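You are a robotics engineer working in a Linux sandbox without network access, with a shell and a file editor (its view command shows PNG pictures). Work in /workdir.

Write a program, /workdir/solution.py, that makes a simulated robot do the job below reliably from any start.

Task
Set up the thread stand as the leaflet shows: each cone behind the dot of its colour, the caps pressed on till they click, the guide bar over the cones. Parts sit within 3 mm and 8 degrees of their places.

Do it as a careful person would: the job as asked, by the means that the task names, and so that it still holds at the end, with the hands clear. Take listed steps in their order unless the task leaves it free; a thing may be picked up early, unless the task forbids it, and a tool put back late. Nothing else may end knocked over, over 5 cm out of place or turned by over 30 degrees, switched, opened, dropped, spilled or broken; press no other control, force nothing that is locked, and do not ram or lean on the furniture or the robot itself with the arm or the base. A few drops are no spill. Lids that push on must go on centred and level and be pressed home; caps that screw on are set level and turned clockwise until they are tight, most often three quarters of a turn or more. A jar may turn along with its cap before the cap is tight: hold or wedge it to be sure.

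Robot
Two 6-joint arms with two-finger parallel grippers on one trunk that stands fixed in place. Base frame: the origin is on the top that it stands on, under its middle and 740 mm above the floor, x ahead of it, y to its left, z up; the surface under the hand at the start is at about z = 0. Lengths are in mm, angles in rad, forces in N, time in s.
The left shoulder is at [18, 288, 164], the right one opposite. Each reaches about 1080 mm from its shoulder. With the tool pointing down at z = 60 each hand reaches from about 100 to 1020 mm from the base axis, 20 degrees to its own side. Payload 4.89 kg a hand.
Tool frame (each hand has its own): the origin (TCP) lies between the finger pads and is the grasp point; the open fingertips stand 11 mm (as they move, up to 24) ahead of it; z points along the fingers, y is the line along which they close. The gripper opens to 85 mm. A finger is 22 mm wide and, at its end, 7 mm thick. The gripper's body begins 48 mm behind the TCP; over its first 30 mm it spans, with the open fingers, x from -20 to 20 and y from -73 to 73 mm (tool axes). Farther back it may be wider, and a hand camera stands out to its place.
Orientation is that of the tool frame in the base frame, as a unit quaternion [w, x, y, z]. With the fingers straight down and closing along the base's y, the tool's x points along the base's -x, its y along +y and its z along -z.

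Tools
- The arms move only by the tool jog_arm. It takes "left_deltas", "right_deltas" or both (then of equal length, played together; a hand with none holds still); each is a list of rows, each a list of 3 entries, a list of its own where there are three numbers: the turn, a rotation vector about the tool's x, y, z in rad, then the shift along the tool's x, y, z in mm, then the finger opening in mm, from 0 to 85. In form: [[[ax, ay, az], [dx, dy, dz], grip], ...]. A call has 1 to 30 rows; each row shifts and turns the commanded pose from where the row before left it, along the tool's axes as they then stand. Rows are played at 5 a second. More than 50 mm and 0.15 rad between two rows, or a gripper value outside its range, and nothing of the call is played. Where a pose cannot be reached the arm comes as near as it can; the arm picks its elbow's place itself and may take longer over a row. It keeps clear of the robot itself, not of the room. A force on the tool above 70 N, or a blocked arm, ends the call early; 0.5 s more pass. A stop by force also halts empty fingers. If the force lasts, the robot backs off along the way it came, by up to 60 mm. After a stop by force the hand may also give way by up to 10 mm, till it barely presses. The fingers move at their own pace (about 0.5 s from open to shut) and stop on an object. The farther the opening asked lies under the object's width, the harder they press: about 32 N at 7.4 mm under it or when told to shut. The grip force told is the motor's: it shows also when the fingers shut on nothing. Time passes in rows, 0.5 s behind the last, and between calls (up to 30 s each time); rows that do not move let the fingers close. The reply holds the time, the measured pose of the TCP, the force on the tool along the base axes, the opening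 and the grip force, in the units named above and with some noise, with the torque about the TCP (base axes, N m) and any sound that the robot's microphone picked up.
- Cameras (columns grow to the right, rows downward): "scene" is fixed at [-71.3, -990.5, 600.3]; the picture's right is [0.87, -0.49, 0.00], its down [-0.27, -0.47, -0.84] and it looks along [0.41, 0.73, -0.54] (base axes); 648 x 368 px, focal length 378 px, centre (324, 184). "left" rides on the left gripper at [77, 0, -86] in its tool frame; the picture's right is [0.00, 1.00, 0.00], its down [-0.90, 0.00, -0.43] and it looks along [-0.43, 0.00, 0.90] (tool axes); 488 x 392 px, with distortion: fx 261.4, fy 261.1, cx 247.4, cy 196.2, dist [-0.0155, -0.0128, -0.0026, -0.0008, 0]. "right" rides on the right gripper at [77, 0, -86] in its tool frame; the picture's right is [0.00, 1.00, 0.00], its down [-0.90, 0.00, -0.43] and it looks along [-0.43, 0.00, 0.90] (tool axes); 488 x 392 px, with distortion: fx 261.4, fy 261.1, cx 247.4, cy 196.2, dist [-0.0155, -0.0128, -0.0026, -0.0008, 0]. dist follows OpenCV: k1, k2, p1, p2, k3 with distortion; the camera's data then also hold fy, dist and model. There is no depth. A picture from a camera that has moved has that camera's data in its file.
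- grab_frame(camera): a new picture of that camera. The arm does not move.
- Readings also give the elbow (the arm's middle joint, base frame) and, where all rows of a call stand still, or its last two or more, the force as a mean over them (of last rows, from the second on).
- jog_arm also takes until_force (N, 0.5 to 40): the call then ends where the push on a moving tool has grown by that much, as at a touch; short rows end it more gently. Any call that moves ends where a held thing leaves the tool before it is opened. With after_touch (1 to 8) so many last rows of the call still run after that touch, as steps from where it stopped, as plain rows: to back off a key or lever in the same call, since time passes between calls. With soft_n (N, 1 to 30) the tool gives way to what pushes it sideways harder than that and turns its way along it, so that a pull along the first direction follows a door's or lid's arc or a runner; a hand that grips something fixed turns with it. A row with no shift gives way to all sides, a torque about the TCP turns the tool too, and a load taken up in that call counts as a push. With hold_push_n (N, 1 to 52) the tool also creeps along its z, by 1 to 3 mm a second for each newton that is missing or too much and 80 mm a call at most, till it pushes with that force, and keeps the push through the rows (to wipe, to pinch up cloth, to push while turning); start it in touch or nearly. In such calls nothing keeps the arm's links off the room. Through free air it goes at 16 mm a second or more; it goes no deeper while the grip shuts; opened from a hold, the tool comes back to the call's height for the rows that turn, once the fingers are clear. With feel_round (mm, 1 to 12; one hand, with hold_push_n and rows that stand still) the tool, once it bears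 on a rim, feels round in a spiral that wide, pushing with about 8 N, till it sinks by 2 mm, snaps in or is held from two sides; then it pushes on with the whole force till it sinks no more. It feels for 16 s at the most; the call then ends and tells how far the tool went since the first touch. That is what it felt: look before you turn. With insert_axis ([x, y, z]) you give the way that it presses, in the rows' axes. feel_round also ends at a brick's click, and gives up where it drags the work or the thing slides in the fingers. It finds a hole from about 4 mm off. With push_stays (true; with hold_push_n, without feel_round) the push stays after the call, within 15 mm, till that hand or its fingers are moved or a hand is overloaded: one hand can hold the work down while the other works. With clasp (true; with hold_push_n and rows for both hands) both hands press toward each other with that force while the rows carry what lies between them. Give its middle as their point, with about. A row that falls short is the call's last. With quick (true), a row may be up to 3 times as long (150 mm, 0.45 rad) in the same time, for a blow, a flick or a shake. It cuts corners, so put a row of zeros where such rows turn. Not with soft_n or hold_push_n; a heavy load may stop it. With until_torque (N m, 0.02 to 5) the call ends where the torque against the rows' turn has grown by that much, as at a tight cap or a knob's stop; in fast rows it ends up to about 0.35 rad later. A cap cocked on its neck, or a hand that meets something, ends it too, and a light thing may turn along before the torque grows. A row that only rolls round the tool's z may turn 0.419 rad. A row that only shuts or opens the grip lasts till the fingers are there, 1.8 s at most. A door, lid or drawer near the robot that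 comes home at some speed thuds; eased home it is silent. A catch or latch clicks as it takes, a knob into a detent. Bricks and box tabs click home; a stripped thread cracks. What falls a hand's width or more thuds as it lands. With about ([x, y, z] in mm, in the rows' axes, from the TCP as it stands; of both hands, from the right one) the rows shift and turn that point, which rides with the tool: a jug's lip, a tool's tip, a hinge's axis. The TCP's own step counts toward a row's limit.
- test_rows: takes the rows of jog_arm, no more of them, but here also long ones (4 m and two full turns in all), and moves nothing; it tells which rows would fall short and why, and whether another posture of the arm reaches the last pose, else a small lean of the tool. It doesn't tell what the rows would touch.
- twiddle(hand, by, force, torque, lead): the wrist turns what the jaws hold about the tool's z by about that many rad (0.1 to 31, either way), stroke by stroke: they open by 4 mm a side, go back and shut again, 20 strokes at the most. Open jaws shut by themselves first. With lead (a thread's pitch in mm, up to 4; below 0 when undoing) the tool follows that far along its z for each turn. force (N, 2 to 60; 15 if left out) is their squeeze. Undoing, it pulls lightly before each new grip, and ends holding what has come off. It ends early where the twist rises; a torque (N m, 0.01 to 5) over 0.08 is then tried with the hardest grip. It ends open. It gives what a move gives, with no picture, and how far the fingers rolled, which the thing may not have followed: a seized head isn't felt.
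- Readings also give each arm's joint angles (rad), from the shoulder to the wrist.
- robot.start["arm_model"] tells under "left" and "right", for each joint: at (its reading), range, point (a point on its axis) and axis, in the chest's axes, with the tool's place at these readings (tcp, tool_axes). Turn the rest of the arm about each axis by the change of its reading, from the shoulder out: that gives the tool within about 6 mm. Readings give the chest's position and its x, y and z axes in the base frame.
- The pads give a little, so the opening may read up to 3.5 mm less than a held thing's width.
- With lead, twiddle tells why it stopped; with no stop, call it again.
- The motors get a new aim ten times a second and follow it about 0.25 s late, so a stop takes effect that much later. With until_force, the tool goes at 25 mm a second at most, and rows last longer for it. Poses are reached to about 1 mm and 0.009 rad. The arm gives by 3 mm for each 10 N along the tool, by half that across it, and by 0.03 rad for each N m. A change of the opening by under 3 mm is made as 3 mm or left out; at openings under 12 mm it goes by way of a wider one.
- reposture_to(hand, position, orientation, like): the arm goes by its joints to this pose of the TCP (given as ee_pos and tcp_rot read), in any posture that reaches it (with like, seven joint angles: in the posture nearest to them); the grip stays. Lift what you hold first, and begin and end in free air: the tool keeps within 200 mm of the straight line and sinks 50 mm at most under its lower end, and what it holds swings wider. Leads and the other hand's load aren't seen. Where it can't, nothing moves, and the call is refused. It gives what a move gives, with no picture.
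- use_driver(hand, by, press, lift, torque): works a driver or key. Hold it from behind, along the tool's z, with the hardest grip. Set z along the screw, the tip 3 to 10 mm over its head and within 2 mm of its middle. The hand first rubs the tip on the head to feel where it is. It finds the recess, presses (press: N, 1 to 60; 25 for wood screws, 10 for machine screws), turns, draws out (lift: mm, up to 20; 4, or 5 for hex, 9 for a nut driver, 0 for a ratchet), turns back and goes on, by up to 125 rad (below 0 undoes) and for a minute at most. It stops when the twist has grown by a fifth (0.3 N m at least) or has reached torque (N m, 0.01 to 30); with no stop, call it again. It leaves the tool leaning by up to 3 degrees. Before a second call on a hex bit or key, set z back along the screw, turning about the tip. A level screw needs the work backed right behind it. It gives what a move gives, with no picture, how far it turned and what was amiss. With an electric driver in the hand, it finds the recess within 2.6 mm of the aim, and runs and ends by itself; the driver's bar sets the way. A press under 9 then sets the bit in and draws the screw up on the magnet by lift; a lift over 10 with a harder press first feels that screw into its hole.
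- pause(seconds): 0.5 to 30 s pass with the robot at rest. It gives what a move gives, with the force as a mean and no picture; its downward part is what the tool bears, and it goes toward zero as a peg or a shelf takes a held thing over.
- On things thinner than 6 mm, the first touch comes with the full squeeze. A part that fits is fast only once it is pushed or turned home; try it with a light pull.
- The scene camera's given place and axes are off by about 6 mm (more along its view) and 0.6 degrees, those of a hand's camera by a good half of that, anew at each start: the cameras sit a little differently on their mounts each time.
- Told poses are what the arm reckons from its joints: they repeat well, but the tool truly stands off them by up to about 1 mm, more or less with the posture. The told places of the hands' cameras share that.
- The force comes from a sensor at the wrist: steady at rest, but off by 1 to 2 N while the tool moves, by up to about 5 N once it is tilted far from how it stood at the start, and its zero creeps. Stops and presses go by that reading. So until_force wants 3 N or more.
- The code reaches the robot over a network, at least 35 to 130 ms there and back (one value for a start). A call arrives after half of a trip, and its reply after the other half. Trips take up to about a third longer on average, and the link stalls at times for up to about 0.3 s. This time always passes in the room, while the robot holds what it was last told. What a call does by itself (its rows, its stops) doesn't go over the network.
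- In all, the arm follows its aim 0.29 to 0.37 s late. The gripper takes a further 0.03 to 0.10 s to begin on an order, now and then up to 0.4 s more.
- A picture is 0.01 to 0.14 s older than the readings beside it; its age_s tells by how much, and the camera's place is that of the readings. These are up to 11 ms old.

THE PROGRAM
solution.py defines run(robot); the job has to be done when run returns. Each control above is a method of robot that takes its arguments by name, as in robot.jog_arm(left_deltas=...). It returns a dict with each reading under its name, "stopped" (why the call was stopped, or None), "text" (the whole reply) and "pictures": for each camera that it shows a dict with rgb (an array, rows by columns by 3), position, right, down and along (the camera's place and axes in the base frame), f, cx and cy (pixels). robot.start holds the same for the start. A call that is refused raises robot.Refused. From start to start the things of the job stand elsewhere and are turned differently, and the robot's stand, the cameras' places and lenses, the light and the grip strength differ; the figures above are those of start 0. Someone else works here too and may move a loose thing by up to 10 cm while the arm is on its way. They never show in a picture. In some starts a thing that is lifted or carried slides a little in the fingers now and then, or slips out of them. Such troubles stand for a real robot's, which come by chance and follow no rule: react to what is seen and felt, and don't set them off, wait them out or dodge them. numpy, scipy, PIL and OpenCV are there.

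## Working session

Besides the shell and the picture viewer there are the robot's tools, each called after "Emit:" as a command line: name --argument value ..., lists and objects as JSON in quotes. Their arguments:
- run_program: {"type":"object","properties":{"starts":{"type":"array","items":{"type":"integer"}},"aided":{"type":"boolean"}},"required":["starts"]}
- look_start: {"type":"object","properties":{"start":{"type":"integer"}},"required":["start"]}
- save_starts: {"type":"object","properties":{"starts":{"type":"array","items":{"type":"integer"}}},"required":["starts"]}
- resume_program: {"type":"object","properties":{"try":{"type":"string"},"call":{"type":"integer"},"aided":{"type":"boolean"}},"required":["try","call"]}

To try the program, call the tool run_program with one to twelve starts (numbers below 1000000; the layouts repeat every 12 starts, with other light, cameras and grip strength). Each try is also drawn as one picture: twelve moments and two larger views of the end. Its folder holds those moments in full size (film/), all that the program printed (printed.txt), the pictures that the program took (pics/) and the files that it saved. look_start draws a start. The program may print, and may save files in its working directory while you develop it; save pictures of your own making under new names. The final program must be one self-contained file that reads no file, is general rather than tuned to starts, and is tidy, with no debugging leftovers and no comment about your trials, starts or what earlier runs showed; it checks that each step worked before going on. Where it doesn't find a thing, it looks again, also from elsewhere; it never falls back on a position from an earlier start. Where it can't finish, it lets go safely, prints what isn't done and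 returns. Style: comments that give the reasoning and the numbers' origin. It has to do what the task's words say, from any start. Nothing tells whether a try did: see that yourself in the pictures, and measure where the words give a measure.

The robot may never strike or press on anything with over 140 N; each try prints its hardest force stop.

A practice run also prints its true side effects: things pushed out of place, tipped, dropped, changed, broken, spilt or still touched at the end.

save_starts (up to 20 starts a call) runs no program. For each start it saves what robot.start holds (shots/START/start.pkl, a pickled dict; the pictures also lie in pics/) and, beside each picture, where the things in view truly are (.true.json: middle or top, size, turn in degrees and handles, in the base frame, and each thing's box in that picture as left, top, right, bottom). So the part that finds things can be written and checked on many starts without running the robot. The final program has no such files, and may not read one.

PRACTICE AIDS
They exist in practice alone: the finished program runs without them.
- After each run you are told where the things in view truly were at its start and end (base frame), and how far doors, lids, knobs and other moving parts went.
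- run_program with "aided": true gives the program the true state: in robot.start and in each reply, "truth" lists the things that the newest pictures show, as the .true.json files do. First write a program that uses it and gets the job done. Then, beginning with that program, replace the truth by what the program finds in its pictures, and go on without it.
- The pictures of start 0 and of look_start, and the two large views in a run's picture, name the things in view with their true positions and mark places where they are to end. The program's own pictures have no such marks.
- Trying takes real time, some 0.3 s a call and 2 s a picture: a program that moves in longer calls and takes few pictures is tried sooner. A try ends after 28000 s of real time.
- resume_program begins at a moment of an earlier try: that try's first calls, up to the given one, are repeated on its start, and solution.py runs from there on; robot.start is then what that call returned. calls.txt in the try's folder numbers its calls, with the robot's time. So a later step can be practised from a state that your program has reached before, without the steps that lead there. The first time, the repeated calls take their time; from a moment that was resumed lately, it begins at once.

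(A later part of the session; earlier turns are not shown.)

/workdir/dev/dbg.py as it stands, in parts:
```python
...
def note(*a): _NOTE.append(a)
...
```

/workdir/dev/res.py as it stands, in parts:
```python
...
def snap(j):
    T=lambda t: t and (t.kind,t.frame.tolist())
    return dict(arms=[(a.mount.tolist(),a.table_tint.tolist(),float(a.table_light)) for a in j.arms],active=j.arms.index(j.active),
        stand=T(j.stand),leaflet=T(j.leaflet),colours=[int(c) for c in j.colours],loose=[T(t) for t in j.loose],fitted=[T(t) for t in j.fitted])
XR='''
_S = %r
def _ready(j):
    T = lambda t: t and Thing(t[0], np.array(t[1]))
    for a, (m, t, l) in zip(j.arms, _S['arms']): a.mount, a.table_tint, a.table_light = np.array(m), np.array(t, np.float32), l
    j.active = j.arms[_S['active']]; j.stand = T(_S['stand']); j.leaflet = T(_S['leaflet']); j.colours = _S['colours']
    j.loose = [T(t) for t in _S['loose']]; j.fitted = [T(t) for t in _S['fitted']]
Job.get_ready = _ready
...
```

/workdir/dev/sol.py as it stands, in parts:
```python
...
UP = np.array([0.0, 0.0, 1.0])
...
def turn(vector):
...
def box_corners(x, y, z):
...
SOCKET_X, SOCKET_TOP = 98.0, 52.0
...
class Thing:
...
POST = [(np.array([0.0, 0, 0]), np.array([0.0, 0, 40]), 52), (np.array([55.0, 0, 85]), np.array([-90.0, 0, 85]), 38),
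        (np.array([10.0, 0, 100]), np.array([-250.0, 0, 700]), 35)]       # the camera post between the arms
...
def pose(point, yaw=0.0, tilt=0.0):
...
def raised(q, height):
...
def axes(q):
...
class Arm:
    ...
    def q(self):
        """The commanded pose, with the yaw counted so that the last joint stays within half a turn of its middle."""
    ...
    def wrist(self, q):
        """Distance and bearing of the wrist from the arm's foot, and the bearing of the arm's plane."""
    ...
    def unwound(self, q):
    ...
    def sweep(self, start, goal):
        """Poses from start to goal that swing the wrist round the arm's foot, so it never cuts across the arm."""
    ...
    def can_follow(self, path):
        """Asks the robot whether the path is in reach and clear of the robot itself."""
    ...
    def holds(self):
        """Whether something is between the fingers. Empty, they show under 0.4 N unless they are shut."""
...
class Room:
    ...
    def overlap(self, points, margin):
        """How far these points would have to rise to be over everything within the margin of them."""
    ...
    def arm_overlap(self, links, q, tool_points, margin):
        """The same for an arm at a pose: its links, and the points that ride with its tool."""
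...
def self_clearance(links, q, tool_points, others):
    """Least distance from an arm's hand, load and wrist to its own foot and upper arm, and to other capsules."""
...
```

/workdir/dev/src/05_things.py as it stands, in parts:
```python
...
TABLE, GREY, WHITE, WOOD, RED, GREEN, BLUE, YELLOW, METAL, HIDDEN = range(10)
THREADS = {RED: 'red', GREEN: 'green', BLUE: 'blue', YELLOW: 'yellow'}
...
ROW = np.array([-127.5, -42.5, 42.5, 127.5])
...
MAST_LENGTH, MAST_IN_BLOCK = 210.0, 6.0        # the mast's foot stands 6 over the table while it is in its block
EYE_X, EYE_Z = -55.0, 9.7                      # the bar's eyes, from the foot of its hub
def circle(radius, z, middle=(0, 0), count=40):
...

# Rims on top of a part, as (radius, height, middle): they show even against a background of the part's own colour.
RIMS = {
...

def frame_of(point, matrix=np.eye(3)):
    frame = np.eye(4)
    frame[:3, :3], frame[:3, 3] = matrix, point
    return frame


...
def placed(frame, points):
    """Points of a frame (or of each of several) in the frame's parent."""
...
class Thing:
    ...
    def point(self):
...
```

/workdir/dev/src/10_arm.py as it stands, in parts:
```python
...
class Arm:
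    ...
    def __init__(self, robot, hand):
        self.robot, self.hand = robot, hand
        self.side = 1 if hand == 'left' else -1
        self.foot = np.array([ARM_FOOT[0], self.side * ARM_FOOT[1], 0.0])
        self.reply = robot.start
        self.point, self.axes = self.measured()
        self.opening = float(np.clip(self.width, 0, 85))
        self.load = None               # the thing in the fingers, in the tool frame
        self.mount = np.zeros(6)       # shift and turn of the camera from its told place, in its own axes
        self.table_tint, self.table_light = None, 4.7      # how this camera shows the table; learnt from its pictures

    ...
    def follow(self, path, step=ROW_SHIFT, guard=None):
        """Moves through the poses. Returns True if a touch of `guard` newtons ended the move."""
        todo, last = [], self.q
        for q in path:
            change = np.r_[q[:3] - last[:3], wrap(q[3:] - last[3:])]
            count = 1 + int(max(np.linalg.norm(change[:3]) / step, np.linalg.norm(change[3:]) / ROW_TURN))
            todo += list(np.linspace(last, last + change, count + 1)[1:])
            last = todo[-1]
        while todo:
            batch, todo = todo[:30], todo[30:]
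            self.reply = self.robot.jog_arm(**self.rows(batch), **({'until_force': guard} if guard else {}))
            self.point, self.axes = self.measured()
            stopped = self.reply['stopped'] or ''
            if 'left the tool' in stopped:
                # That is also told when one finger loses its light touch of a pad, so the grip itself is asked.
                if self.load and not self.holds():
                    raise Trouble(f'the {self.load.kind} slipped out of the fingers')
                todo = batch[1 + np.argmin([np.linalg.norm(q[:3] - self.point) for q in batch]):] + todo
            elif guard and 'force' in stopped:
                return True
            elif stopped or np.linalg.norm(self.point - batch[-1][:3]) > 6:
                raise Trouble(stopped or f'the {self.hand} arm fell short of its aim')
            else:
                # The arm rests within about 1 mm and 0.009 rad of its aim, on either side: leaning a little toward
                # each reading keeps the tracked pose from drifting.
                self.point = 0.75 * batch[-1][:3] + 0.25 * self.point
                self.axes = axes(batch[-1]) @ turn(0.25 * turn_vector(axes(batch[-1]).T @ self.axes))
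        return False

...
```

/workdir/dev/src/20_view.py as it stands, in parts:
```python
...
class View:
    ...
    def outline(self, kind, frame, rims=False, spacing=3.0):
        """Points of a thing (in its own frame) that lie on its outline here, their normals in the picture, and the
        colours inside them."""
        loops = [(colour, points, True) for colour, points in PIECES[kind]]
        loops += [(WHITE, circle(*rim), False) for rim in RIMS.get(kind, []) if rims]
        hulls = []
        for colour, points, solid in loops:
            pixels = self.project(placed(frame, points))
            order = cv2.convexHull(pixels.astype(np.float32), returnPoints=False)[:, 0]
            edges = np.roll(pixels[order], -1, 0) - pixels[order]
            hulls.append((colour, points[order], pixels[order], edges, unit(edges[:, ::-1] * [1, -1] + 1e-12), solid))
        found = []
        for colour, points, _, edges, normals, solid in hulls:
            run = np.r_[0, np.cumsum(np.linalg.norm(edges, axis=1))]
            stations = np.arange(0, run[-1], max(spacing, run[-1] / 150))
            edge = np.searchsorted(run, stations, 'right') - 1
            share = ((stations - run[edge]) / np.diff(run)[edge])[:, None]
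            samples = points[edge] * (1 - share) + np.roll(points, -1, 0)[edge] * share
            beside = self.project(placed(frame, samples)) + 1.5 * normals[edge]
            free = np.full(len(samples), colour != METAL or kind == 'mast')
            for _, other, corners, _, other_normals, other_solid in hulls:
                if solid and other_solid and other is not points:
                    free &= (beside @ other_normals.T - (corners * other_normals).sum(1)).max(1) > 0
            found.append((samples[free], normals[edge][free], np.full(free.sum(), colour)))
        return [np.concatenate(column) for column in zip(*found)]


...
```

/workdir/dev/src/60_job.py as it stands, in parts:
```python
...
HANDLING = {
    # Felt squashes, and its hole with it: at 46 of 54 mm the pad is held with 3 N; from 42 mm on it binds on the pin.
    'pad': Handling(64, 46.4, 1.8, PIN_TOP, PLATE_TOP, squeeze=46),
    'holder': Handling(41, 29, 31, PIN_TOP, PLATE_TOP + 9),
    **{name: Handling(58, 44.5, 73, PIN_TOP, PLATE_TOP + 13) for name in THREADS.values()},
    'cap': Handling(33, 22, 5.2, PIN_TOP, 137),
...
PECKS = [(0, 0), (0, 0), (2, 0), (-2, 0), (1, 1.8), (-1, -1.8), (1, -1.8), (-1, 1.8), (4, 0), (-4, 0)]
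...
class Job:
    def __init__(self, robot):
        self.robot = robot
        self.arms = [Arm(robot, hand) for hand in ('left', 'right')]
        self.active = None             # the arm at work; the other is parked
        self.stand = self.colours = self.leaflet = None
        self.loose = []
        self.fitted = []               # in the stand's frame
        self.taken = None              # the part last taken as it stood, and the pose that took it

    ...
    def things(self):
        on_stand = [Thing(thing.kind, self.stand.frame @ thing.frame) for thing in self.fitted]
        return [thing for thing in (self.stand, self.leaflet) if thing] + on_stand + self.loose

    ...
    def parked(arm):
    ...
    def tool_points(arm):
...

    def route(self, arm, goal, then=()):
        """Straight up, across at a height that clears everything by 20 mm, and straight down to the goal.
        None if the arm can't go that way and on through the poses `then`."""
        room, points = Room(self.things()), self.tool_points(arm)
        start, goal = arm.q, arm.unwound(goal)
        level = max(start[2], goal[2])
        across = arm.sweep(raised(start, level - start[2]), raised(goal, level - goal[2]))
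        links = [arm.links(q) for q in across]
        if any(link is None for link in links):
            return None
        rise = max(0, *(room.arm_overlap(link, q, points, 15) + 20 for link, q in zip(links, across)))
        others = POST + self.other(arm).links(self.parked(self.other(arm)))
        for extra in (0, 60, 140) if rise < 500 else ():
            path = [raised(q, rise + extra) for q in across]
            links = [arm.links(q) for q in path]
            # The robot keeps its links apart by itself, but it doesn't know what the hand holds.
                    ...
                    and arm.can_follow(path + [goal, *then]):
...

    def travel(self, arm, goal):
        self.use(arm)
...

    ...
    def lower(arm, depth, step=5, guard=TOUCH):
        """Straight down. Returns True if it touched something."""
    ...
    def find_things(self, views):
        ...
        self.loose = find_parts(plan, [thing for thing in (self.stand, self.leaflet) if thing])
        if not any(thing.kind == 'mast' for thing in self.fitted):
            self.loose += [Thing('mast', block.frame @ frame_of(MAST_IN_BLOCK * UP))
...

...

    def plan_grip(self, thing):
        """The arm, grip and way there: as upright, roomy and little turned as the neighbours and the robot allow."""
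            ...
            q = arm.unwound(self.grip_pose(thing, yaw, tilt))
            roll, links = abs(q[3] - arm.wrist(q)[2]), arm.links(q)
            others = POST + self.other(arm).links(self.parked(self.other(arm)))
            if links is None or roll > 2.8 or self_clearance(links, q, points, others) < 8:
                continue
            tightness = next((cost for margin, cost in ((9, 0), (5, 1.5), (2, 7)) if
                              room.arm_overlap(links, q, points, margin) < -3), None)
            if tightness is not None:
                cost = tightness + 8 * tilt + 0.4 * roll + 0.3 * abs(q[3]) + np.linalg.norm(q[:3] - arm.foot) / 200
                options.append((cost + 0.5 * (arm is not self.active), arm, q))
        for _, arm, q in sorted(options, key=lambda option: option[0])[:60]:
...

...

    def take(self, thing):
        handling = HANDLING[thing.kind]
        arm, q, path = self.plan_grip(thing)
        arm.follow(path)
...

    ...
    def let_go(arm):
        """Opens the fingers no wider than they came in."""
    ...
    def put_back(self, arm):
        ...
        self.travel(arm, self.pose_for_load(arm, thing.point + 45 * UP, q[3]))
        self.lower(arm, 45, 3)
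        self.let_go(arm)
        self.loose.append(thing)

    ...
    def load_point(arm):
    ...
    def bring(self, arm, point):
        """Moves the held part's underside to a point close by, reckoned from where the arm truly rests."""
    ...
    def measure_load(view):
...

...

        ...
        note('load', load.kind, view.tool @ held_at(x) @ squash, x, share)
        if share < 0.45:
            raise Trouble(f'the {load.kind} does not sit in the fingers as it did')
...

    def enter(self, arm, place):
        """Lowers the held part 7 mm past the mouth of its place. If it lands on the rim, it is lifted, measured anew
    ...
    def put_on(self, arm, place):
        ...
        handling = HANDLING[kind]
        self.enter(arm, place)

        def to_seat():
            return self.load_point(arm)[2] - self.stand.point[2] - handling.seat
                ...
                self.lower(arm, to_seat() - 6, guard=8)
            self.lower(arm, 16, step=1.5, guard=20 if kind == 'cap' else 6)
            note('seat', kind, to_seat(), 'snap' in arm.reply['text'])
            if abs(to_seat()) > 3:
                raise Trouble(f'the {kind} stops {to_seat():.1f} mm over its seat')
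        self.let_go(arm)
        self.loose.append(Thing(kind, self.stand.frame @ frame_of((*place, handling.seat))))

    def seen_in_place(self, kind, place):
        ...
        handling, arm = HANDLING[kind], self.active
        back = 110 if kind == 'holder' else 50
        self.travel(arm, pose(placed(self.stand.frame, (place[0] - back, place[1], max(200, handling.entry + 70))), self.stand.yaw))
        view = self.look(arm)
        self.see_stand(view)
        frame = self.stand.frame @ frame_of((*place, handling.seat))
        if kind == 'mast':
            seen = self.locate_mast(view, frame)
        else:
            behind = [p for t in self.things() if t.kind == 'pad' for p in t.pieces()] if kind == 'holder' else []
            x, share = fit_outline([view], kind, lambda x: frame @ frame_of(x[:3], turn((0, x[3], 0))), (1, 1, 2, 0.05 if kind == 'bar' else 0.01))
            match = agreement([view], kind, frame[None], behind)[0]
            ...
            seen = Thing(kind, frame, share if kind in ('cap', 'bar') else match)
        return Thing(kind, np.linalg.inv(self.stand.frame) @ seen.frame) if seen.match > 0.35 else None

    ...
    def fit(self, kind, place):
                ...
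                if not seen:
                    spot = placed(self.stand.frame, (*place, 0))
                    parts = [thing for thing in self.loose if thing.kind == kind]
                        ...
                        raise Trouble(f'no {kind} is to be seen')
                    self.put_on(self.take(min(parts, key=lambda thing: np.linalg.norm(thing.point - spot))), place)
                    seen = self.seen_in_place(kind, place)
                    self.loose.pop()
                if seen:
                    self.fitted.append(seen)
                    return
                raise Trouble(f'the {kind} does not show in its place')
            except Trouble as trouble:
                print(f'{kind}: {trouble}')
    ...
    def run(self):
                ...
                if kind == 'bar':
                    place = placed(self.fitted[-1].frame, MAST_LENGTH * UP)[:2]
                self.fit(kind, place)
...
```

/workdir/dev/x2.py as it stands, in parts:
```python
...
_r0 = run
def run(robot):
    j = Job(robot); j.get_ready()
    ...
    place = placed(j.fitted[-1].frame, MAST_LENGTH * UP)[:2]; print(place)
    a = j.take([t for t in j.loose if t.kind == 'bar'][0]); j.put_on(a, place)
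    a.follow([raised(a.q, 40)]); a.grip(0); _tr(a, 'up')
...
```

View /workdir/dev/a.png

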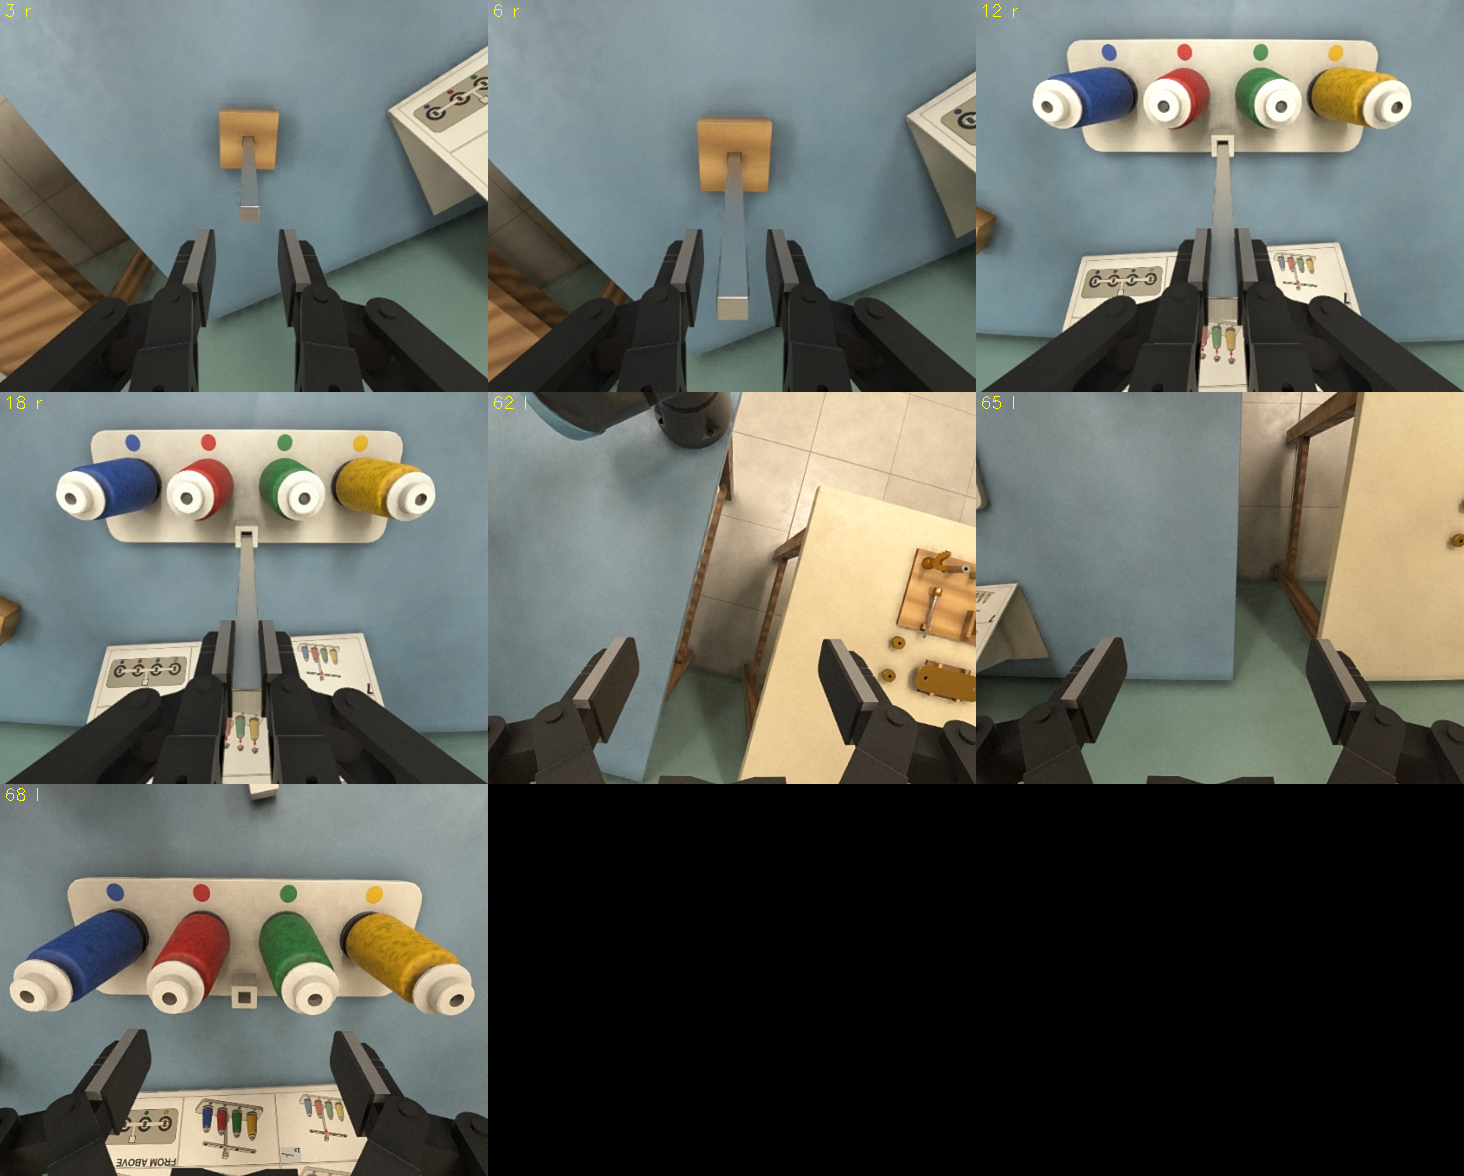

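```bash
cd /workdir && python3 - <<'EOF'
p='dev/src/05_things.py'; s=open(p).read()
i=s.index('# Rims on top'); j=s.index('def frame_of')
s=s[:i]+'''# Rims on top of a part: they show even against a background of the part's own colour.
RIMS = {
    'pad': [circle(4.6, 9)],
    'holder': [circle(4.4, 47)],
    'cap': [circle(4.2, 16), circle(10.3, 16)],
    'mast': [box_corners((-6, 6), (-6, 6), (MAST_LENGTH,))],
    'bar': [circle(6.5, EYE_Z, (EYE_X, y)) for y in ROW],
    **{name: [circle(8.3, 105), circle(11, 105)] for name in THREADS.values()},
}


'''+s[j:]
open(p,'w').write(s)
p='dev/src/20_view.py'; s=open(p).read()
s=s.replace("(WHITE, circle(*rim), False)","(WHITE, rim, False)")
open(p,'w').write(s)
p='dev/src/60_job.py'; s=open(p).read()
i=s.index('    def route('); j=s.index('    def travel(')
s=s[:i]+'''    def is_free(self, arm, q, points, margin=0):
        """Whether a pose is in reach, with hand and load clear of the robot. The robot keeps its links apart by
        itself, but it doesn't know what the hand holds."""
        links, other = arm.links(q), self.other(arm)
        return links is not None and self_clearance(links, q, points, POST + other.links(self.parked(other))) > margin

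    def route(self, arm, goal, then=()):
        """Straight up, across at a height that clears everything by 20 mm, and straight down to the goal.
        None if the arm can't go that way and on through the poses `then`."""
        room, points = Room(self.things()), self.tool_points(arm)
        start, goal = arm.q, arm.unwound(goal)
        flat = arm.sweep(raised(start, -start[2]), raised(goal, -goal[2]))
        least = max(room.overlap(placed(frame_of(q[:3], axes(q)), points), 15) for q in flat) + 20
        low, high = sorted((start[2], goal[2]))
        levels = [max(least, z) for z in (high, low, 150)] + [least + extra for extra in (50, 100, 200)]
        for level in dict.fromkeys(levels):
            path = [raised(q, level) for q in flat]
            if all(self.is_free(arm, q, points) for q in path[1:]) \\
                    and all(room.arm_overlap(arm.links(q), q, points, 15) < -19 for q in path[1:]) \\
                    and arm.can_follow(path + [goal, *then]):
                return path + [goal]
        return None

'''+s[j:]
s=s.replace("""            roll, links = abs(q[3] - arm.wrist(q)[2]), arm.links(q)
            others = POST + self.other(arm).links(self.parked(self.other(arm)))
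            if links is None or roll > 2.8 or self_clearance(links, q, points, others) < 8:
                continue
""","""            roll, links = abs(q[3] - arm.wrist(q)[2]), arm.links(q)
            fitting = pose(mouth + q[:3] - thing.point + 80 * UP, self.stand.yaw, tilt)
            if roll > 2.8 or not self.is_free(arm, q, points, 8) or not self.is_free(arm, fitting, points, 8):
                continue
""")
s=s.replace("""                cost = tightness + 8 * tilt + 0.4 * roll + 0.3 * abs(q[3]) + np.linalg.norm(q[:3] - arm.foot) / 200
""","""                reach = np.linalg.norm(q[:3] - arm.foot) + np.linalg.norm(mouth - arm.foot)
                cost = tightness + 8 * tilt + 0.4 * roll + 0.3 * abs(q[3]) + reach / 250
""")
s=s.replace("def plan_grip(self, thing):","def plan_grip(self, thing, mouth):").replace("def take(self, thing):","def take(self, thing, mouth):").replace("self.plan_grip(thing)","self.plan_grip(thing, mouth)")
s=s.replace("spot = placed(self.stand.frame, (*place, 0))","mouth = placed(self.stand.frame, (*place, HANDLING[kind].entry))").replace("thing.point - spot))), place)","thing.point - mouth)), mouth), place)")
s=s.replace("""        self.lower(arm, 45, 3)
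        self.let_go(arm)""","""        for aside in PECKS:                # only the mast has a hole to find
            self.bring(arm, thing.point + (*aside, 36))
            self.lower(arm, 45, 3)
            if self.load_point(arm)[2] < thing.point[2] + 20:
                break
        self.let_go(arm)""")
s=s.replace("if share < 0.45:","if share < 0.3:")
s=s.replace("""        back = 110 if kind == 'holder' else 50
        self.travel(arm, pose(placed(self.stand.frame, (place[0] - back, place[1], max(200, handling.entry + 70))), self.stand.yaw))
""","""        back, height = {'holder': (100, 220), 'mast': (0, 275), 'bar': (40, 300)}.get(kind, (50, 220))
        self.travel(arm, pose(placed(self.stand.frame, (place[0] - back, place[1], height)), self.stand.yaw))
""")
s=s.replace("if seen.match > 0.35 else None","if seen.match > 0.45 else None")
open(p,'w').write(s)
p='dev/x2.py'; s=open(p).read()
s=s.replace("== 'bar'][0]); j","== 'bar'][0], placed(j.stand.frame, (98, 0, 228))); j").replace("def run(robot):","def _run2(robot):")+"run = _run2\n"
open(p,'w').write(s)
EOF
dev/build.sh dev/xr.py dev/x2.py
```

```text
(no output)
```

Emit:
resume_program --try "015_start36" --call 542 --aided true

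```text
start 36: the program ran to its end; ended at 756 s after 60 calls; force stops 0; side effects: none; picture: runs/017_start36/film.png
truly, at the start (base frame, mm): thread stand base middle [367.0, -152.0, 74.0], turned -89.0 degrees; felt pad middle [329.0, 262.0, 5.0], turned -35.0 degrees; cone holder middle [168.0, -341.0, 24.0], turned -46.0 degrees; yellow thread cone middle [427.0, -454.0, 53.0], turned -82.0 degrees; felt pad middle [269.0, 72.0, 5.0], turned -94.0 degrees; cone holder middle [209.0, -501.0, 24.0], turned 82.0 degrees; green thread cone middle [433.0, 91.0, 53.0], turned -98.0 degrees; felt pad middle [520.0, 9.0, 5.0], turned -113.0 degrees; cone holder middle [518.0, -214.0, 24.0], turned 158.0 degrees; red thread cone middle [485.0, -336.0, 53.0], turned -86.0 degrees; felt pad middle [282.0, 380.0, 5.0], turned -13.0 degrees; blue thread cone middle [509.0, 205.0, 53.0], turned 41.0 degrees; square mast middle [557.0, -550.0, 111.0], turned -121.0 degrees; thread guide bar middle [197.0, -147.0, 13.0], turned -78.0 degrees; spool cap middle [339.0, 182.0, 8.0], turned -88.0 degrees; spool cap middle [341.0, -485.0, 8.0], turned 39.0 degrees
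truly, at the end (base frame, mm): thread stand base middle [367.0, -152.0, 74.0], turned -89.0 degrees; yellow thread cone middle [354.0, -24.0, 83.0], turned -65.0 degrees; green thread cone middle [358.0, -110.0, 83.0], turned -81.0 degrees; felt pad middle [361.0, -279.0, 22.0], turned -78.0 degrees; red thread cone middle [360.0, -194.0, 83.0], turned -85.0 degrees; felt pad middle [355.0, -25.0, 22.0], turned -16.0 degrees; blue thread cone middle [361.0, -280.0, 83.0], turned 43.0 degrees; square mast middle [411.0, -151.0, 123.0], turned -89.0 degrees; thread guide bar middle [383.0, -152.0, 220.0], turned -89.0 degrees; spool cap middle [358.0, -109.0, 145.0], turned -66.0 degrees; spool cap middle [355.0, -24.0, 145.0], turned 70.0 degrees; spool cap middle [360.0, -194.0, 145.0], turned -113.0 degrees; spool cap middle [362.0, -279.0, 145.0], turned -111.0 degrees; leaflet middle [693.0, -160.0, 133.0], turned -85.0 degrees
flush [('square mast', [413.0, -151.0, 127.0], 0)] [1.6, 0.1, 0.2] []
held [('square mast', [414.0, -151.0, 123.0], 0)] [0.9, -0.2, 0.8] []
free [('square mast', [413.0, -151.0, 123.0], 0)] [-0.2, -0.8, 0.6] []
later [('square mast', [413.0, -151.0, 123.0], 0)] [0.2, -0.6, 0.9] []
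[ 9.78672461e+01 -5.29139946e-02]
held [('thread guide', [389.0, -152.0, 222.0], 0)] [0.1, 0.1, 1.7] []
free [('thread guide', [383.0, -152.0, 220.0], 4)] [0.0, 0.0, 0.3] []
later [('thread guide', [383.0, -152.0, 220.0], 4)] [0.4, 0.2, 0.1] []
up [('thread guide', [383.0, -152.0, 220.0], 4)] [0.2, -0.8, -0.2] []
press [('thread guide', [384.0, -152.0, 221.0], 1)] [-0.4, -0.7, 1.6] []
[410.2, -150.8, 258.5]
end [('thread guide', [383.0, -152.0, 220.0], 4)] [-0.2, -0.4, 0.4] []
cpu 2
```

```bash
cd /workdir && python3 - <<'EOF'
p='dev/src/10_arm.py'; s=open(p).read()
s=s.replace("""        self.load = None     ""","""        self.clicks = 0                # how many the microphone has told during this arm's moves
        self.load = None     """)
s=s.replace("""            stopped = self.reply['stopped'] or ''
""","""            self.clicks += 'snap' in self.reply['text']
            stopped = self.reply['stopped'] or ''
""")
open(p,'w').write(s)
p='dev/src/60_job.py'; s=open(p).read()
s=s.replace("self.fitted = []               # in the stand's frame","self.fitted = {}               # by kind and place; in the stand's frame")
s=s.replace("for thing in self.fitted]","for thing in self.fitted.values()]").replace("any(thing.kind == 'mast' for thing in self.fitted)","any(kind == 'mast' for kind, _ in self.fitted)")
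s=s.replace("""        self.enter(arm, place)

""","""        clicks = arm.clicks
        self.enter(arm, place)

""")
s=s.replace("""            self.lower(arm, 16, step=1.5, guard=20 if kind == 'cap' else 6)
            note('seat', kind, to_seat(), 'snap' in arm.reply['text'])
""","""            self.lower(arm, 16, step=1.5, guard=20 if kind == 'cap' else 6)
            if kind == 'cap' and arm.clicks == clicks:
                self.lower(arm, 16, step=1.5, guard=32)
            note('seat', kind, to_seat(), arm.clicks - clicks)
""")
s=s.replace("""        self.loose.append(Thing(kind, self.stand.frame @ frame_of((*place, handling.seat))))
""","""        self.fitted[kind, place] = Thing(kind, frame_of((*place, handling.seat)))
""")
s=s.replace("""        frame = self.stand.frame @ frame_of((*place, handling.seat))
        if kind == 'mast':""","""        frame = self.stand.frame @ frame_of((*place, handling.seat))
        if kind == 'bar':
            frame = self.stand.frame @ frame_of((SOCKET_X - 4.5, 0, handling.seat), turn((0, -0.07, 0)))
        if kind == 'mast':""")
s=s.replace("(1, 1, 2, 0.05 if kind == 'bar' else 0.01))","(2, 2, 2, 0.02))")
s=s.replace("""                    self.loose.pop()
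                if seen:
                    self.fitted.append(seen)
                    return
""","""                if seen:
                    self.fitted[kind, place] = seen
                    return
                del self.fitted[kind, place]
""")
s=s.replace("place = placed(self.fitted[-1].frame, MAST_LENGTH * UP)[:2]","place = tuple(placed(self.fitted['mast', place].frame, MAST_LENGTH * UP)[:2])")
open(p,'w').write(s)
p='dev/res.py'; s=open(p).read()
s=s.replace("fitted=[T(t) for t in j.fitted])","fitted=[((k[0],tuple(map(float,k[1]))),T(t)) for k,t in j.fitted.items()])").replace("j.fitted = [T(t) for t in _S['fitted']]","j.fitted = {k: T(t) for k, t in _S['fitted']}")
open(p,'w').write(s)
EOF
dev/build.sh && python3 -c "import solution"
```

```text
(no output)
```

Emit:
run_program --starts '[37,40,41,42,43,44,45,46,47]' --aided true

```text
start 37: the program ran to its end; ended at 729 s after 552 calls; force stops 0; side effects: none; picture: runs/018_start37/film.png
truly, at the start (base frame, mm): thread stand base middle [356.0, 100.0, 74.0], turned -91.0 degrees; felt pad middle [253.0, 482.0, 5.0], turned -179.0 degrees; cone holder middle [306.0, -405.0, 24.0], turned 149.0 degrees; yellow thread cone middle [418.0, -219.0, 53.0], turned -114.0 degrees; felt pad middle [351.0, 496.0, 5.0], turned 3.0 degrees; cone holder middle [113.0, 1.0, 24.0], turned -65.0 degrees; green thread cone middle [469.0, 330.0, 53.0], turned -4.0 degrees; felt pad middle [511.0, 243.0, 5.0], turned -28.0 degrees; cone holder middle [246.0, -249.0, 24.0], turned -95.0 degrees; red thread cone middle [487.0, -25.0, 53.0], turned -170.0 degrees; blue thread cone middle [478.0, 434.0, 53.0], turned -143.0 degrees; square mast middle [355.0, -318.0, 111.0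], turned -99.0 degrees; thread guide bar middle [222.0, 139.0, 13.0], turned 91.0 degrees; spool cap middle [258.0, 359.0, 8.0], turned -124.0 degrees; spool cap middle [331.0, -221.0, 8.0], turned -125.0 degrees; spool cap middle [376.0, 346.0, 8.0], turned -89.0 degrees
truly, at the end (base frame, mm): thread stand base middle [356.0, 100.0, 74.0], turned -91.0 degrees; felt pad middle [347.0, 58.0, 22.0], turned -179.0 degrees; yellow thread cone middle [352.0, 226.0, 83.0], turned -70.0 degrees; felt pad middle [349.0, 142.0, 22.0], turned -26.0 degrees; green thread cone middle [349.0, 141.0, 83.0], turned -5.0 degrees; felt pad middle [345.0, -28.0, 22.0], turned -19.0 degrees; red thread cone middle [346.0, 57.0, 83.0], turned -141.0 degrees; felt pad middle [351.0, 227.0, 22.0], turned 18.0 degrees; cone holder middle [344.0, -28.0, 50.0], turned -146.0 degrees; blue thread cone middle [345.0, -27.0, 83.0], turned -159.0 degrees; square mast middle [401.0, 99.0, 123.0], turned -91.0 degrees; thread guide bar middle [372.0, 99.0, 220.0], turned -91.0 degrees; spool cap middle [351.0, 227.0, 145.0], turned -122.0 degrees; spool cap middle [347.0, 57.0, 145.0], turned -124.0 degrees; spool cap middle [349.0, 142.0, 145.0], turned -91.0 degrees; spool cap middle [345.0, -28.0, 145.0], turned -106.0 degrees
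pad: the pad is not where it was
done
cpu 27

start 40: the program ran to its end; ended at 715 s after 606 calls; force stops 0; side effects: none; picture: runs/018_start40/film.png
truly, at the start (base frame, mm): thread stand base middle [379.0, -84.0, 74.0], turned -85.0 degrees; felt pad middle [402.0, 323.0, 5.0], turned 38.0 degrees; cone holder middle [102.0, -134.0, 24.0], turned 2.0 degrees; yellow thread cone middle [505.0, -403.0, 53.0], turned -96.0 degrees; felt pad middle [219.0, 363.0, 5.0], turned 121.0 degrees; cone holder middle [305.0, -543.0, 24.0], turned 90.0 degrees; green thread cone middle [431.0, 144.0, 53.0], turned -91.0 degrees; felt pad middle [130.0, -16.0, 5.0], turned 55.0 degrees; cone holder middle [219.0, -437.0, 24.0], turned -153.0 degrees; red thread cone middle [402.0, -352.0, 53.0], turned -87.0 degrees; felt pad middle [195.0, 128.0, 5.0], turned -126.0 degrees; cone holder middle [149.0, -223.0, 24.0], turned -60.0 degrees; blue thread cone middle [453.0, 227.0, 53.0], turned -117.0 degrees; square mast middle [549.0, -515.0, 111.0], turned -59.0 degrees; thread guide bar middle [244.0, -100.0, 13.0], turned -90.0 degrees; spool cap middle [323.0, 206.0, 8.0], turned -91.0 degrees
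truly, at the end (base frame, mm): thread stand base middle [379.0, -84.0, 74.0], turned -85.0 degrees; felt pad middle [367.0, -43.0, 22.0], turned 47.0 degrees; yellow thread cone middle [361.0, 42.0, 83.0], turned -76.0 degrees; felt pad middle [361.0, 42.0, 22.0], turned 140.0 degrees; green thread cone middle [368.0, -43.0, 83.0], turned -71.0 degrees; felt pad middle [381.0, -213.0, 22.0], turned 27.0 degrees; red thread cone middle [374.0, -129.0, 83.0], turned -83.0 degrees; felt pad middle [375.0, -128.0, 22.0], turned 177.0 degrees; cone holder middle [381.0, -212.0, 50.0], turned -67.0 degrees; blue thread cone middle [382.0, -212.0, 83.0], turned -158.0 degrees; square mast middle [424.0, -81.0, 123.0], turned 4.0 degrees; thread guide bar middle [396.0, -83.0, 220.0], turned -86.0 degrees; spool cap middle [368.0, -43.0, 145.0], turned -65.0 degrees; spool cap middle [361.0, 42.0, 145.0], turned -96.0 degrees; spool cap middle [374.0, -127.0, 145.0], turned -61.0 degrees; spool cap middle [381.0, -212.0, 145.0], turned -127.0 degrees
done
cpu 28

start 41: the program ran to its end; ended at 915 s after 659 calls; force stops 0; side effects: none; picture: runs/018_start41/film.png
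truly, at the start (base frame, mm): thread stand base middle [420.0, 6.0, 74.0], turned -83.0 degrees; cone holder middle [244.0, -234.0, 24.0], turned 10.0 degrees; yellow thread cone middle [414.0, -315.0, 53.0], turned -95.0 degrees; felt pad middle [209.0, 428.0, 5.0], turned -164.0 degrees; cone holder middle [568.0, -337.0, 24.0], turned 134.0 degrees; green thread cone middle [518.0, 266.0, 53.0], turned -72.0 degrees; red thread cone middle [493.0, -226.0, 53.0], turned -10.0 degrees; felt pad middle [362.0, 475.0, 5.0], turned -15.0 degrees; cone holder middle [182.0, -352.0, 24.0], turned -81.0 degrees; blue thread cone middle [426.0, 304.0, 53.0], turned -54.0 degrees; square mast middle [452.0, -405.0, 111.0], turned -106.0 degrees; thread guide bar middle [256.0, 26.0, 13.0], turned -90.0 degrees; spool cap middle [328.0, 365.0, 8.0], turned -77.0 degrees; spool cap middle [339.0, -348.0, 8.0], turned 43.0 degrees; spool cap middle [303.0, 247.0, 8.0], turned -95.0 degrees; spool cap middle [221.0, -172.0, 8.0], turned -91.0 degrees
truly, at the end (base frame, mm): thread stand base middle [420.0, 6.0, 74.0], turned -83.0 degrees; felt pad middle [418.0, -37.0, 22.0], turned 144.0 degrees; cone holder middle [428.0, -121.0, 50.0], turned 9.0 degrees; yellow thread cone middle [396.0, 132.0, 83.0], turned -89.0 degrees; felt pad middle [406.0, 47.0, 22.0], turned -158.0 degrees; cone holder middle [417.0, -37.0, 50.0], turned 145.0 degrees; green thread cone middle [407.0, 48.0, 83.0], turned -65.0 degrees; felt pad middle [428.0, -121.0, 22.0], turned -132.0 degrees; red thread cone middle [416.0, -38.0, 83.0], turned -3.0 degrees; felt pad middle [395.0, 131.0, 22.0], turned -38.0 degrees; blue thread cone middle [428.0, -121.0, 83.0], turned -46.0 degrees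; square mast middle [464.0, 12.0, 123.0], turned -83.0 degrees; thread guide bar middle [436.0, 8.0, 220.0], turned -83.0 degrees; spool cap middle [406.0, 47.0, 145.0], turned -85.0 degrees; spool cap middle [396.0, 131.0, 145.0], turned 70.0 degrees; spool cap middle [417.0, -37.0, 145.0], turned -88.0 degrees
pad: the pad is not where it was
pad: the pad slipped out of the fingers
holder: the holder sticks on its pin
done
cpu 33

start 42: the program ran to its end; ended at 1266 s after 1472 calls; force stops 0; side effects: none; picture: runs/018_start42/film.png
truly, at the start (base frame, mm): thread stand base middle [330.0, -50.0, 74.0], turned -90.0 degrees; cone holder middle [210.0, -323.0, 24.0], turned 38.0 degrees; yellow thread cone middle [493.0, -356.0, 53.0], turned -93.0 degrees; felt pad middle [493.0, 270.0, 5.0], turned -90.0 degrees; cone holder middle [439.0, -78.0, 24.0], turned -1.0 degrees; green thread cone middle [474.0, 65.0, 53.0], turned 0.0 degrees; felt pad middle [128.0, 210.0, 5.0], turned 166.0 degrees; cone holder middle [120.0, -255.0, 24.0], turned 85.0 degrees; red thread cone middle [390.0, -315.0, 53.0], turned -105.0 degrees; felt pad middle [193.0, 332.0, 5.0], turned 30.0 degrees; cone holder middle [218.0, -469.0, 24.0], turned 24.0 degrees; blue thread cone middle [367.0, 276.0, 53.0], turned -96.0 degrees; square mast middle [370.0, -471.0, 111.0], turned -101.0 degrees; thread guide bar middle [160.0, -34.0, 13.0], turned -91.0 degrees; spool cap middle [286.0, 271.0, 8.0], turned -107.0 degrees; spool cap middle [288.0, -358.0, 8.0], turned -106.0 degrees
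truly, at the end (base frame, mm): thread stand base middle [330.0, -50.0, 74.0], turned -90.0 degrees; felt pad middle [322.0, 77.0, 22.0], turned -60.0 degrees; yellow thread cone middle [322.0, 78.0, 83.0], turned -95.0 degrees; felt pad middle [321.0, -93.0, 22.0], turned -111.0 degrees; cone holder middle [322.0, -178.0, 50.0], turned -15.0 degrees; green thread cone middle [322.0, -8.0, 83.0], turned -30.0 degrees; felt pad middle [322.0, -178.0, 22.0], turned 165.0 degrees; red thread cone middle [322.0, -92.0, 83.0], turned -105.0 degrees; felt pad middle [321.0, -7.0, 22.0], turned 25.0 degrees; blue thread cone middle [323.0, -177.0, 83.0], turned -96.0 degrees; square mast middle [481.0, -492.0, 26.0], turned -101.0 degrees; spool cap middle [322.0, 78.0, 145.0], turned -109.0 degrees; spool cap middle [322.0, -92.0, 145.0], turned -113.0 degrees; spool cap middle [322.0, -7.0, 145.0], turned -46.0 degrees; spool cap middle [322.0, -177.0, 145.0], turned 25.0 degrees; mast holder middle [370.0, -471.0, 18.0], turned -101.0 degrees
pad: the pad slipped out of the fingers
pad: the pad slipped out of the fingers
red: the red stops 5.6 mm over its seat
yellow: the yellow slipped out of the fingers
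mast: the mast does not go in
mast: the fingers shut to 0.0 mm on the mast
mast: the fingers shut to 0.0 mm on the mast
mast: the fingers shut to 0.0 mm on the mast
mast: the fingers shut to 0.0 mm on the mast
mast: the fingers shut to 0.0 mm on the mast
not done: the mast could not be fitted
cpu 68

start 43: the program ran to its end; ended at 779 s after 645 calls; force stops 0; side effects: none; picture: runs/018_start43/film.png
truly, at the start (base frame, mm): thread stand base middle [386.0, -95.0, 74.0], turned -93.0 degrees; felt pad middle [343.0, 265.0, 5.0], turned 10.0 degrees; cone holder middle [187.0, -541.0, 24.0], turned -143.0 degrees; yellow thread cone middle [491.0, -423.0, 53.0], turned -92.0 degrees; felt pad middle [426.0, 390.0, 5.0], turned 5.0 degrees; cone holder middle [356.0, -548.0, 24.0], turned 118.0 degrees; green thread cone middle [485.0, 144.0, 53.0], turned -97.0 degrees; cone holder middle [263.0, -351.0, 24.0], turned -131.0 degrees; red thread cone middle [449.0, -325.0, 53.0], turned -85.0 degrees; felt pad middle [265.0, 86.0, 5.0], turned 100.0 degrees; cone holder middle [137.0, -282.0, 24.0], turned -80.0 degrees; blue thread cone middle [506.0, 237.0, 53.0], turned -103.0 degrees; square mast middle [447.0, -522.0, 111.0], turned -92.0 degrees; thread guide bar middle [228.0, -143.0, 13.0], turned -90.0 degrees; spool cap middle [226.0, 188.0, 8.0], turned -112.0 degrees; spool cap middle [335.0, -429.0, 8.0], turned -58.0 degrees
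truly, at the end (base frame, mm): thread stand base middle [386.0, -96.0, 74.0], turned -93.0 degrees; felt pad middle [376.0, -138.0, 22.0], turned 11.0 degrees; yellow thread cone middle [385.0, 31.0, 83.0], turned -80.0 degrees; felt pad middle [385.0, 32.0, 22.0], turned -17.0 degrees; green thread cone middle [380.0, -52.0, 83.0], turned -85.0 degrees; felt pad middle [380.0, -53.0, 22.0], turned -106.0 degrees; cone holder middle [371.0, -222.0, 50.0], turned -132.0 degrees; red thread cone middle [375.0, -137.0, 83.0], turned -88.0 degrees; felt pad middle [370.0, -223.0, 22.0], turned 51.0 degrees; cone holder middle [375.0, -137.0, 50.0], turned -152.0 degrees; blue thread cone middle [372.0, -223.0, 83.0], turned -151.0 degrees; square mast middle [431.0, -98.0, 123.0], turned -93.0 degrees; thread guide bar middle [403.0, -97.0, 220.0], turned -93.0 degrees; spool cap middle [385.0, 32.0, 145.0], turned -101.0 degrees; spool cap middle [376.0, -137.0, 145.0], turned -28.0 degrees; spool cap middle [380.0, -53.0, 145.0], turned -73.0 degrees
holder: the holder is not where it was
done
cpu 29

start 44: the program ran to its end; ended at 661 s after 612 calls; force stops 0; side effects: none; picture: runs/018_start44/film.png
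truly, at the start (base frame, mm): thread stand base middle [380.0, -100.0, 74.0], turned -90.0 degrees; felt pad middle [174.0, 373.0, 5.0], turned 126.0 degrees; cone holder middle [246.0, -408.0, 24.0], turned 139.0 degrees; yellow thread cone middle [462.0, -423.0, 53.0], turned -81.0 degrees; felt pad middle [500.0, -32.0, 5.0], turned -152.0 degrees; cone holder middle [410.0, -617.0, 24.0], turned -1.0 degrees; green thread cone middle [495.0, 110.0, 53.0], turned -102.0 degrees; felt pad middle [117.0, -12.0, 5.0], turned -18.0 degrees; cone holder middle [112.0, -174.0, 24.0], turned -90.0 degrees; red thread cone middle [403.0, -327.0, 53.0], turned -93.0 degrees; cone holder middle [566.0, -271.0, 24.0], turned 172.0 degrees; blue thread cone middle [498.0, 231.0, 53.0], turned -106.0 degrees; square mast middle [369.0, -535.0, 111.0], turned -90.0 degrees; thread guide bar middle [249.0, -16.0, 13.0], turned -87.0 degrees; spool cap middle [259.0, -298.0, 8.0], turned 165.0 degrees; spool cap middle [342.0, 139.0, 8.0], turned 19.0 degrees
truly, at the end (base frame, mm): thread stand base middle [380.0, -100.0, 74.0], turned -90.0 degrees; felt pad middle [371.0, 27.0, 22.0], turned 140.0 degrees; yellow thread cone middle [371.0, 28.0, 83.0], turned -66.0 degrees; felt pad middle [372.0, -227.0, 22.0], turned 177.0 degrees; green thread cone middle [372.0, -58.0, 83.0], turned -131.0 degrees; felt pad middle [372.0, -142.0, 22.0], turned -34.0 degrees; cone holder middle [372.0, -142.0, 50.0], turned -140.0 degrees; red thread cone middle [372.0, -141.0, 83.0], turned -93.0 degrees; felt pad middle [372.0, -57.0, 22.0], turned -15.0 degrees; cone holder middle [372.0, -227.0, 50.0], turned 177.0 degrees; blue thread cone middle [372.0, -228.0, 83.0],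 turned -151.0 degrees; square mast middle [425.0, -100.0, 123.0], turned -90.0 degrees; thread guide bar middle [396.0, -100.0, 220.0], turned -90.0 degrees; spool cap middle [372.0, 28.0, 145.0], turned -44.0 degrees; spool cap middle [372.0, -142.0, 145.0], turned 160.0 degrees; spool cap middle [372.0, -57.0, 145.0], turned 34.0 degrees
done
cpu 27

start 45: the program ran to its end; ended at 857 s after 764 calls; force stops 0; side effects: none; picture: runs/018_start45/film.png
truly, at the start (base frame, mm): thread stand base middle [371.0, -3.0, 74.0], turned -90.0 degrees; felt pad middle [248.0, 295.0, 5.0], turned 1.0 degrees; cone holder middle [524.0, -172.0, 24.0], turned -143.0 degrees; yellow thread cone middle [529.0, -286.0, 53.0], turned -65.0 degrees; felt pad middle [241.0, 372.0, 5.0], turned 172.0 degrees; cone holder middle [216.0, -397.0, 24.0], turned 152.0 degrees; green thread cone middle [447.0, 244.0, 53.0], turned 122.0 degrees; cone holder middle [537.0, -406.0, 24.0], turned -124.0 degrees; red thread cone middle [436.0, -236.0, 53.0], turned -79.0 degrees; felt pad middle [245.0, 211.0, 5.0], turned -102.0 degrees; blue thread cone middle [438.0, 380.0, 53.0], turned 68.0 degrees; square mast middle [399.0, -469.0, 111.0], turned -75.0 degrees; thread guide bar middle [199.0, -31.0, 13.0], turned -82.0 degrees; spool cap middle [331.0, 332.0, 8.0], turned -123.0 degrees; spool cap middle [320.0, -345.0, 8.0], turned -106.0 degrees; spool cap middle [365.0, 223.0, 8.0], turned -94.0 degrees
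truly, at the end (base frame, mm): thread stand base middle [371.0, -3.0, 74.0], turned -90.0 degrees; felt pad middle [362.0, -45.0, 22.0], turned 2.0 degrees; cone holder middle [363.0, -131.0, 50.0], turned -156.0 degrees; yellow thread cone middle [362.0, 126.0, 83.0], turned -65.0 degrees; felt pad middle [363.0, 39.0, 22.0], turned 168.0 degrees; green thread cone middle [362.0, 40.0, 83.0], turned 122.0 degrees; felt pad middle [363.0, 125.0, 22.0], turned -135.0 degrees; red thread cone middle [363.0, -45.0, 83.0], turned -79.0 degrees; felt pad middle [362.0, -131.0, 22.0], turned -85.0 degrees; blue thread cone middle [362.0, -131.0, 83.0], turned 53.0 degrees; square mast middle [415.0, -3.0, 123.0], turned -90.0 degrees; thread guide bar middle [387.0, -3.0, 220.0], turned -90.0 degrees; spool cap middle [363.0, 40.0, 145.0], turned -122.0 degrees; spool cap middle [363.0, 125.0, 145.0], turned -91.0 degrees; spool cap middle [363.0, -45.0, 145.0], turned -49.0 degrees; spool cap middle [362.0, -130.0, 145.0], turned -27.0 degrees
pad: the pad slipped out of the fingers
pad: the pad is not where it was
done
cpu 36

start 46: the program ran to its end; ended at 970 s after 1016 calls; force stops 0; side effects: none; picture: runs/018_start46/film.png
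truly, at the start (base frame, mm): thread stand base middle [338.0, -37.0, 74.0], turned -98.0 degrees; felt pad middle [203.0, 309.0, 5.0], turned 84.0 degrees; yellow thread cone middle [393.0, -386.0, 53.0], turned -109.0 degrees; felt pad middle [486.0, 289.0, 5.0], turned -118.0 degrees; cone holder middle [176.0, -357.0, 24.0], turned 95.0 degrees; green thread cone middle [485.0, 175.0, 53.0], turned -107.0 degrees; felt pad middle [431.0, 397.0, 5.0], turned -133.0 degrees; cone holder middle [40.0, -101.0, 24.0], turned -123.0 degrees; red thread cone middle [362.0, -288.0, 53.0], turned -107.0 degrees; cone holder middle [497.0, -453.0, 24.0], turned 0.0 degrees; blue thread cone middle [381.0, 274.0, 53.0], turned -65.0 degrees; square mast middle [331.0, -526.0, 111.0], turned -95.0 degrees; thread guide bar middle [174.0, 3.0, 13.0], turned -96.0 degrees; spool cap middle [279.0, 304.0, 8.0], turned -95.0 degrees; spool cap middle [187.0, -263.0, 8.0], turned -76.0 degrees; spool cap middle [313.0, 188.0, 8.0], turned -94.0 degrees
truly, at the end (base frame, mm): thread stand base middle [338.0, -37.0, 74.0], turned -98.0 degrees; felt pad middle [325.0, -77.0, 22.0], turned 102.0 degrees; yellow thread cone middle [348.0, 91.0, 83.0], turned -102.0 degrees; felt pad middle [313.0, -162.0, 22.0], turned -113.0 degrees; cone holder middle [313.0, -162.0, 50.0], turned 59.0 degrees; green thread cone middle [335.0, 6.0, 83.0], turned -102.0 degrees; felt pad middle [347.0, 90.0, 22.0], turned -155.0 degrees; cone holder middle [325.0, -78.0, 50.0], turned 171.0 degrees; red thread cone middle [325.0, -78.0, 83.0], turned -114.0 degrees; felt pad middle [337.0, 5.0, 22.0], turned 101.0 degrees; blue thread cone middle [314.0, -162.0, 83.0], turned -73.0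 degrees; thread guide bar middle [355.0, -39.0, 220.0], turned -98.0 degrees; spool cap middle [348.0, 90.0, 145.0], turned -120.0 degrees; spool cap middle [313.0, -162.0, 145.0], turned -121.0 degrees; spool cap middle [336.0, 6.0, 145.0], turned -84.0 degrees; spool cap middle [325.0, -78.0, 145.0], turned -82.0 degrees
pad: the pad slipped out of the fingers
holder: the holder is not where it was
green: the green slipped out of the fingers
cap: the cap slipped out of the fingers
done
cpu 48

start 47: the program ran to its end; ended at 679 s after 595 calls; force stops 0; side effects: none; picture: runs/018_start47/film.png
truly, at the start (base frame, mm): thread stand base middle [406.0, -87.0, 74.0], turned -90.0 degrees; felt pad middle [107.0, 263.0, 5.0], turned -26.0 degrees; cone holder middle [534.0, -222.0, 24.0], turned -67.0 degrees; yellow thread cone middle [460.0, -404.0, 53.0], turned -84.0 degrees; felt pad middle [215.0, 320.0, 5.0], turned 106.0 degrees; cone holder middle [275.0, -226.0, 24.0], turned 51.0 degrees; green thread cone middle [444.0, 143.0, 53.0], turned -81.0 degrees; felt pad middle [299.0, 333.0, 5.0], turned 162.0 degrees; cone holder middle [89.0, -160.0, 24.0], turned -128.0 degrees; red thread cone middle [409.0, -319.0, 53.0], turned -99.0 degrees; felt pad middle [519.0, 268.0, 5.0], turned 39.0 degrees; cone holder middle [192.0, -545.0, 24.0], turned 21.0 degrees; blue thread cone middle [429.0, 233.0, 53.0], turned -92.0 degrees; square mast middle [566.0, -416.0, 111.0], turned -121.0 degrees; thread guide bar middle [235.0, -5.0, 13.0], turned -101.0 degrees; spool cap middle [262.0, 240.0, 8.0], turned -117.0 degrees
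truly, at the end (base frame, mm): thread stand base middle [406.0, -87.0, 74.0], turned -90.0 degrees; felt pad middle [397.0, 40.0, 22.0], turned 42.0 degrees; yellow thread cone middle [398.0, 40.0, 83.0], turned -69.0 degrees; felt pad middle [398.0, -44.0, 22.0], turned 122.0 degrees; cone holder middle [399.0, -215.0, 50.0], turned 36.0 degrees; green thread cone middle [398.0, -45.0, 83.0], turned -66.0 degrees; felt pad middle [398.0, -129.0, 22.0], turned 168.0 degrees; red thread cone middle [398.0, -128.0, 83.0], turned -99.0 degrees; felt pad middle [398.0, -214.0, 22.0], turned 50.0 degrees; blue thread cone middle [398.0, -216.0, 83.0], turned -137.0 degrees; square mast middle [451.0, -87.0, 123.0], turned -90.0 degrees; thread guide bar middle [422.0, -87.0, 220.0], turned -90.0 degrees; spool cap middle [398.0, 40.0, 145.0], turned -113.0 degrees; spool cap middle [398.0, -130.0, 145.0], turned -68.0 degrees; spool cap middle [398.0, -45.0, 145.0], turned -67.0 degrees; spool cap middle [398.0, -215.0, 145.0], turned -112.0 degrees
done
cpu 26
```

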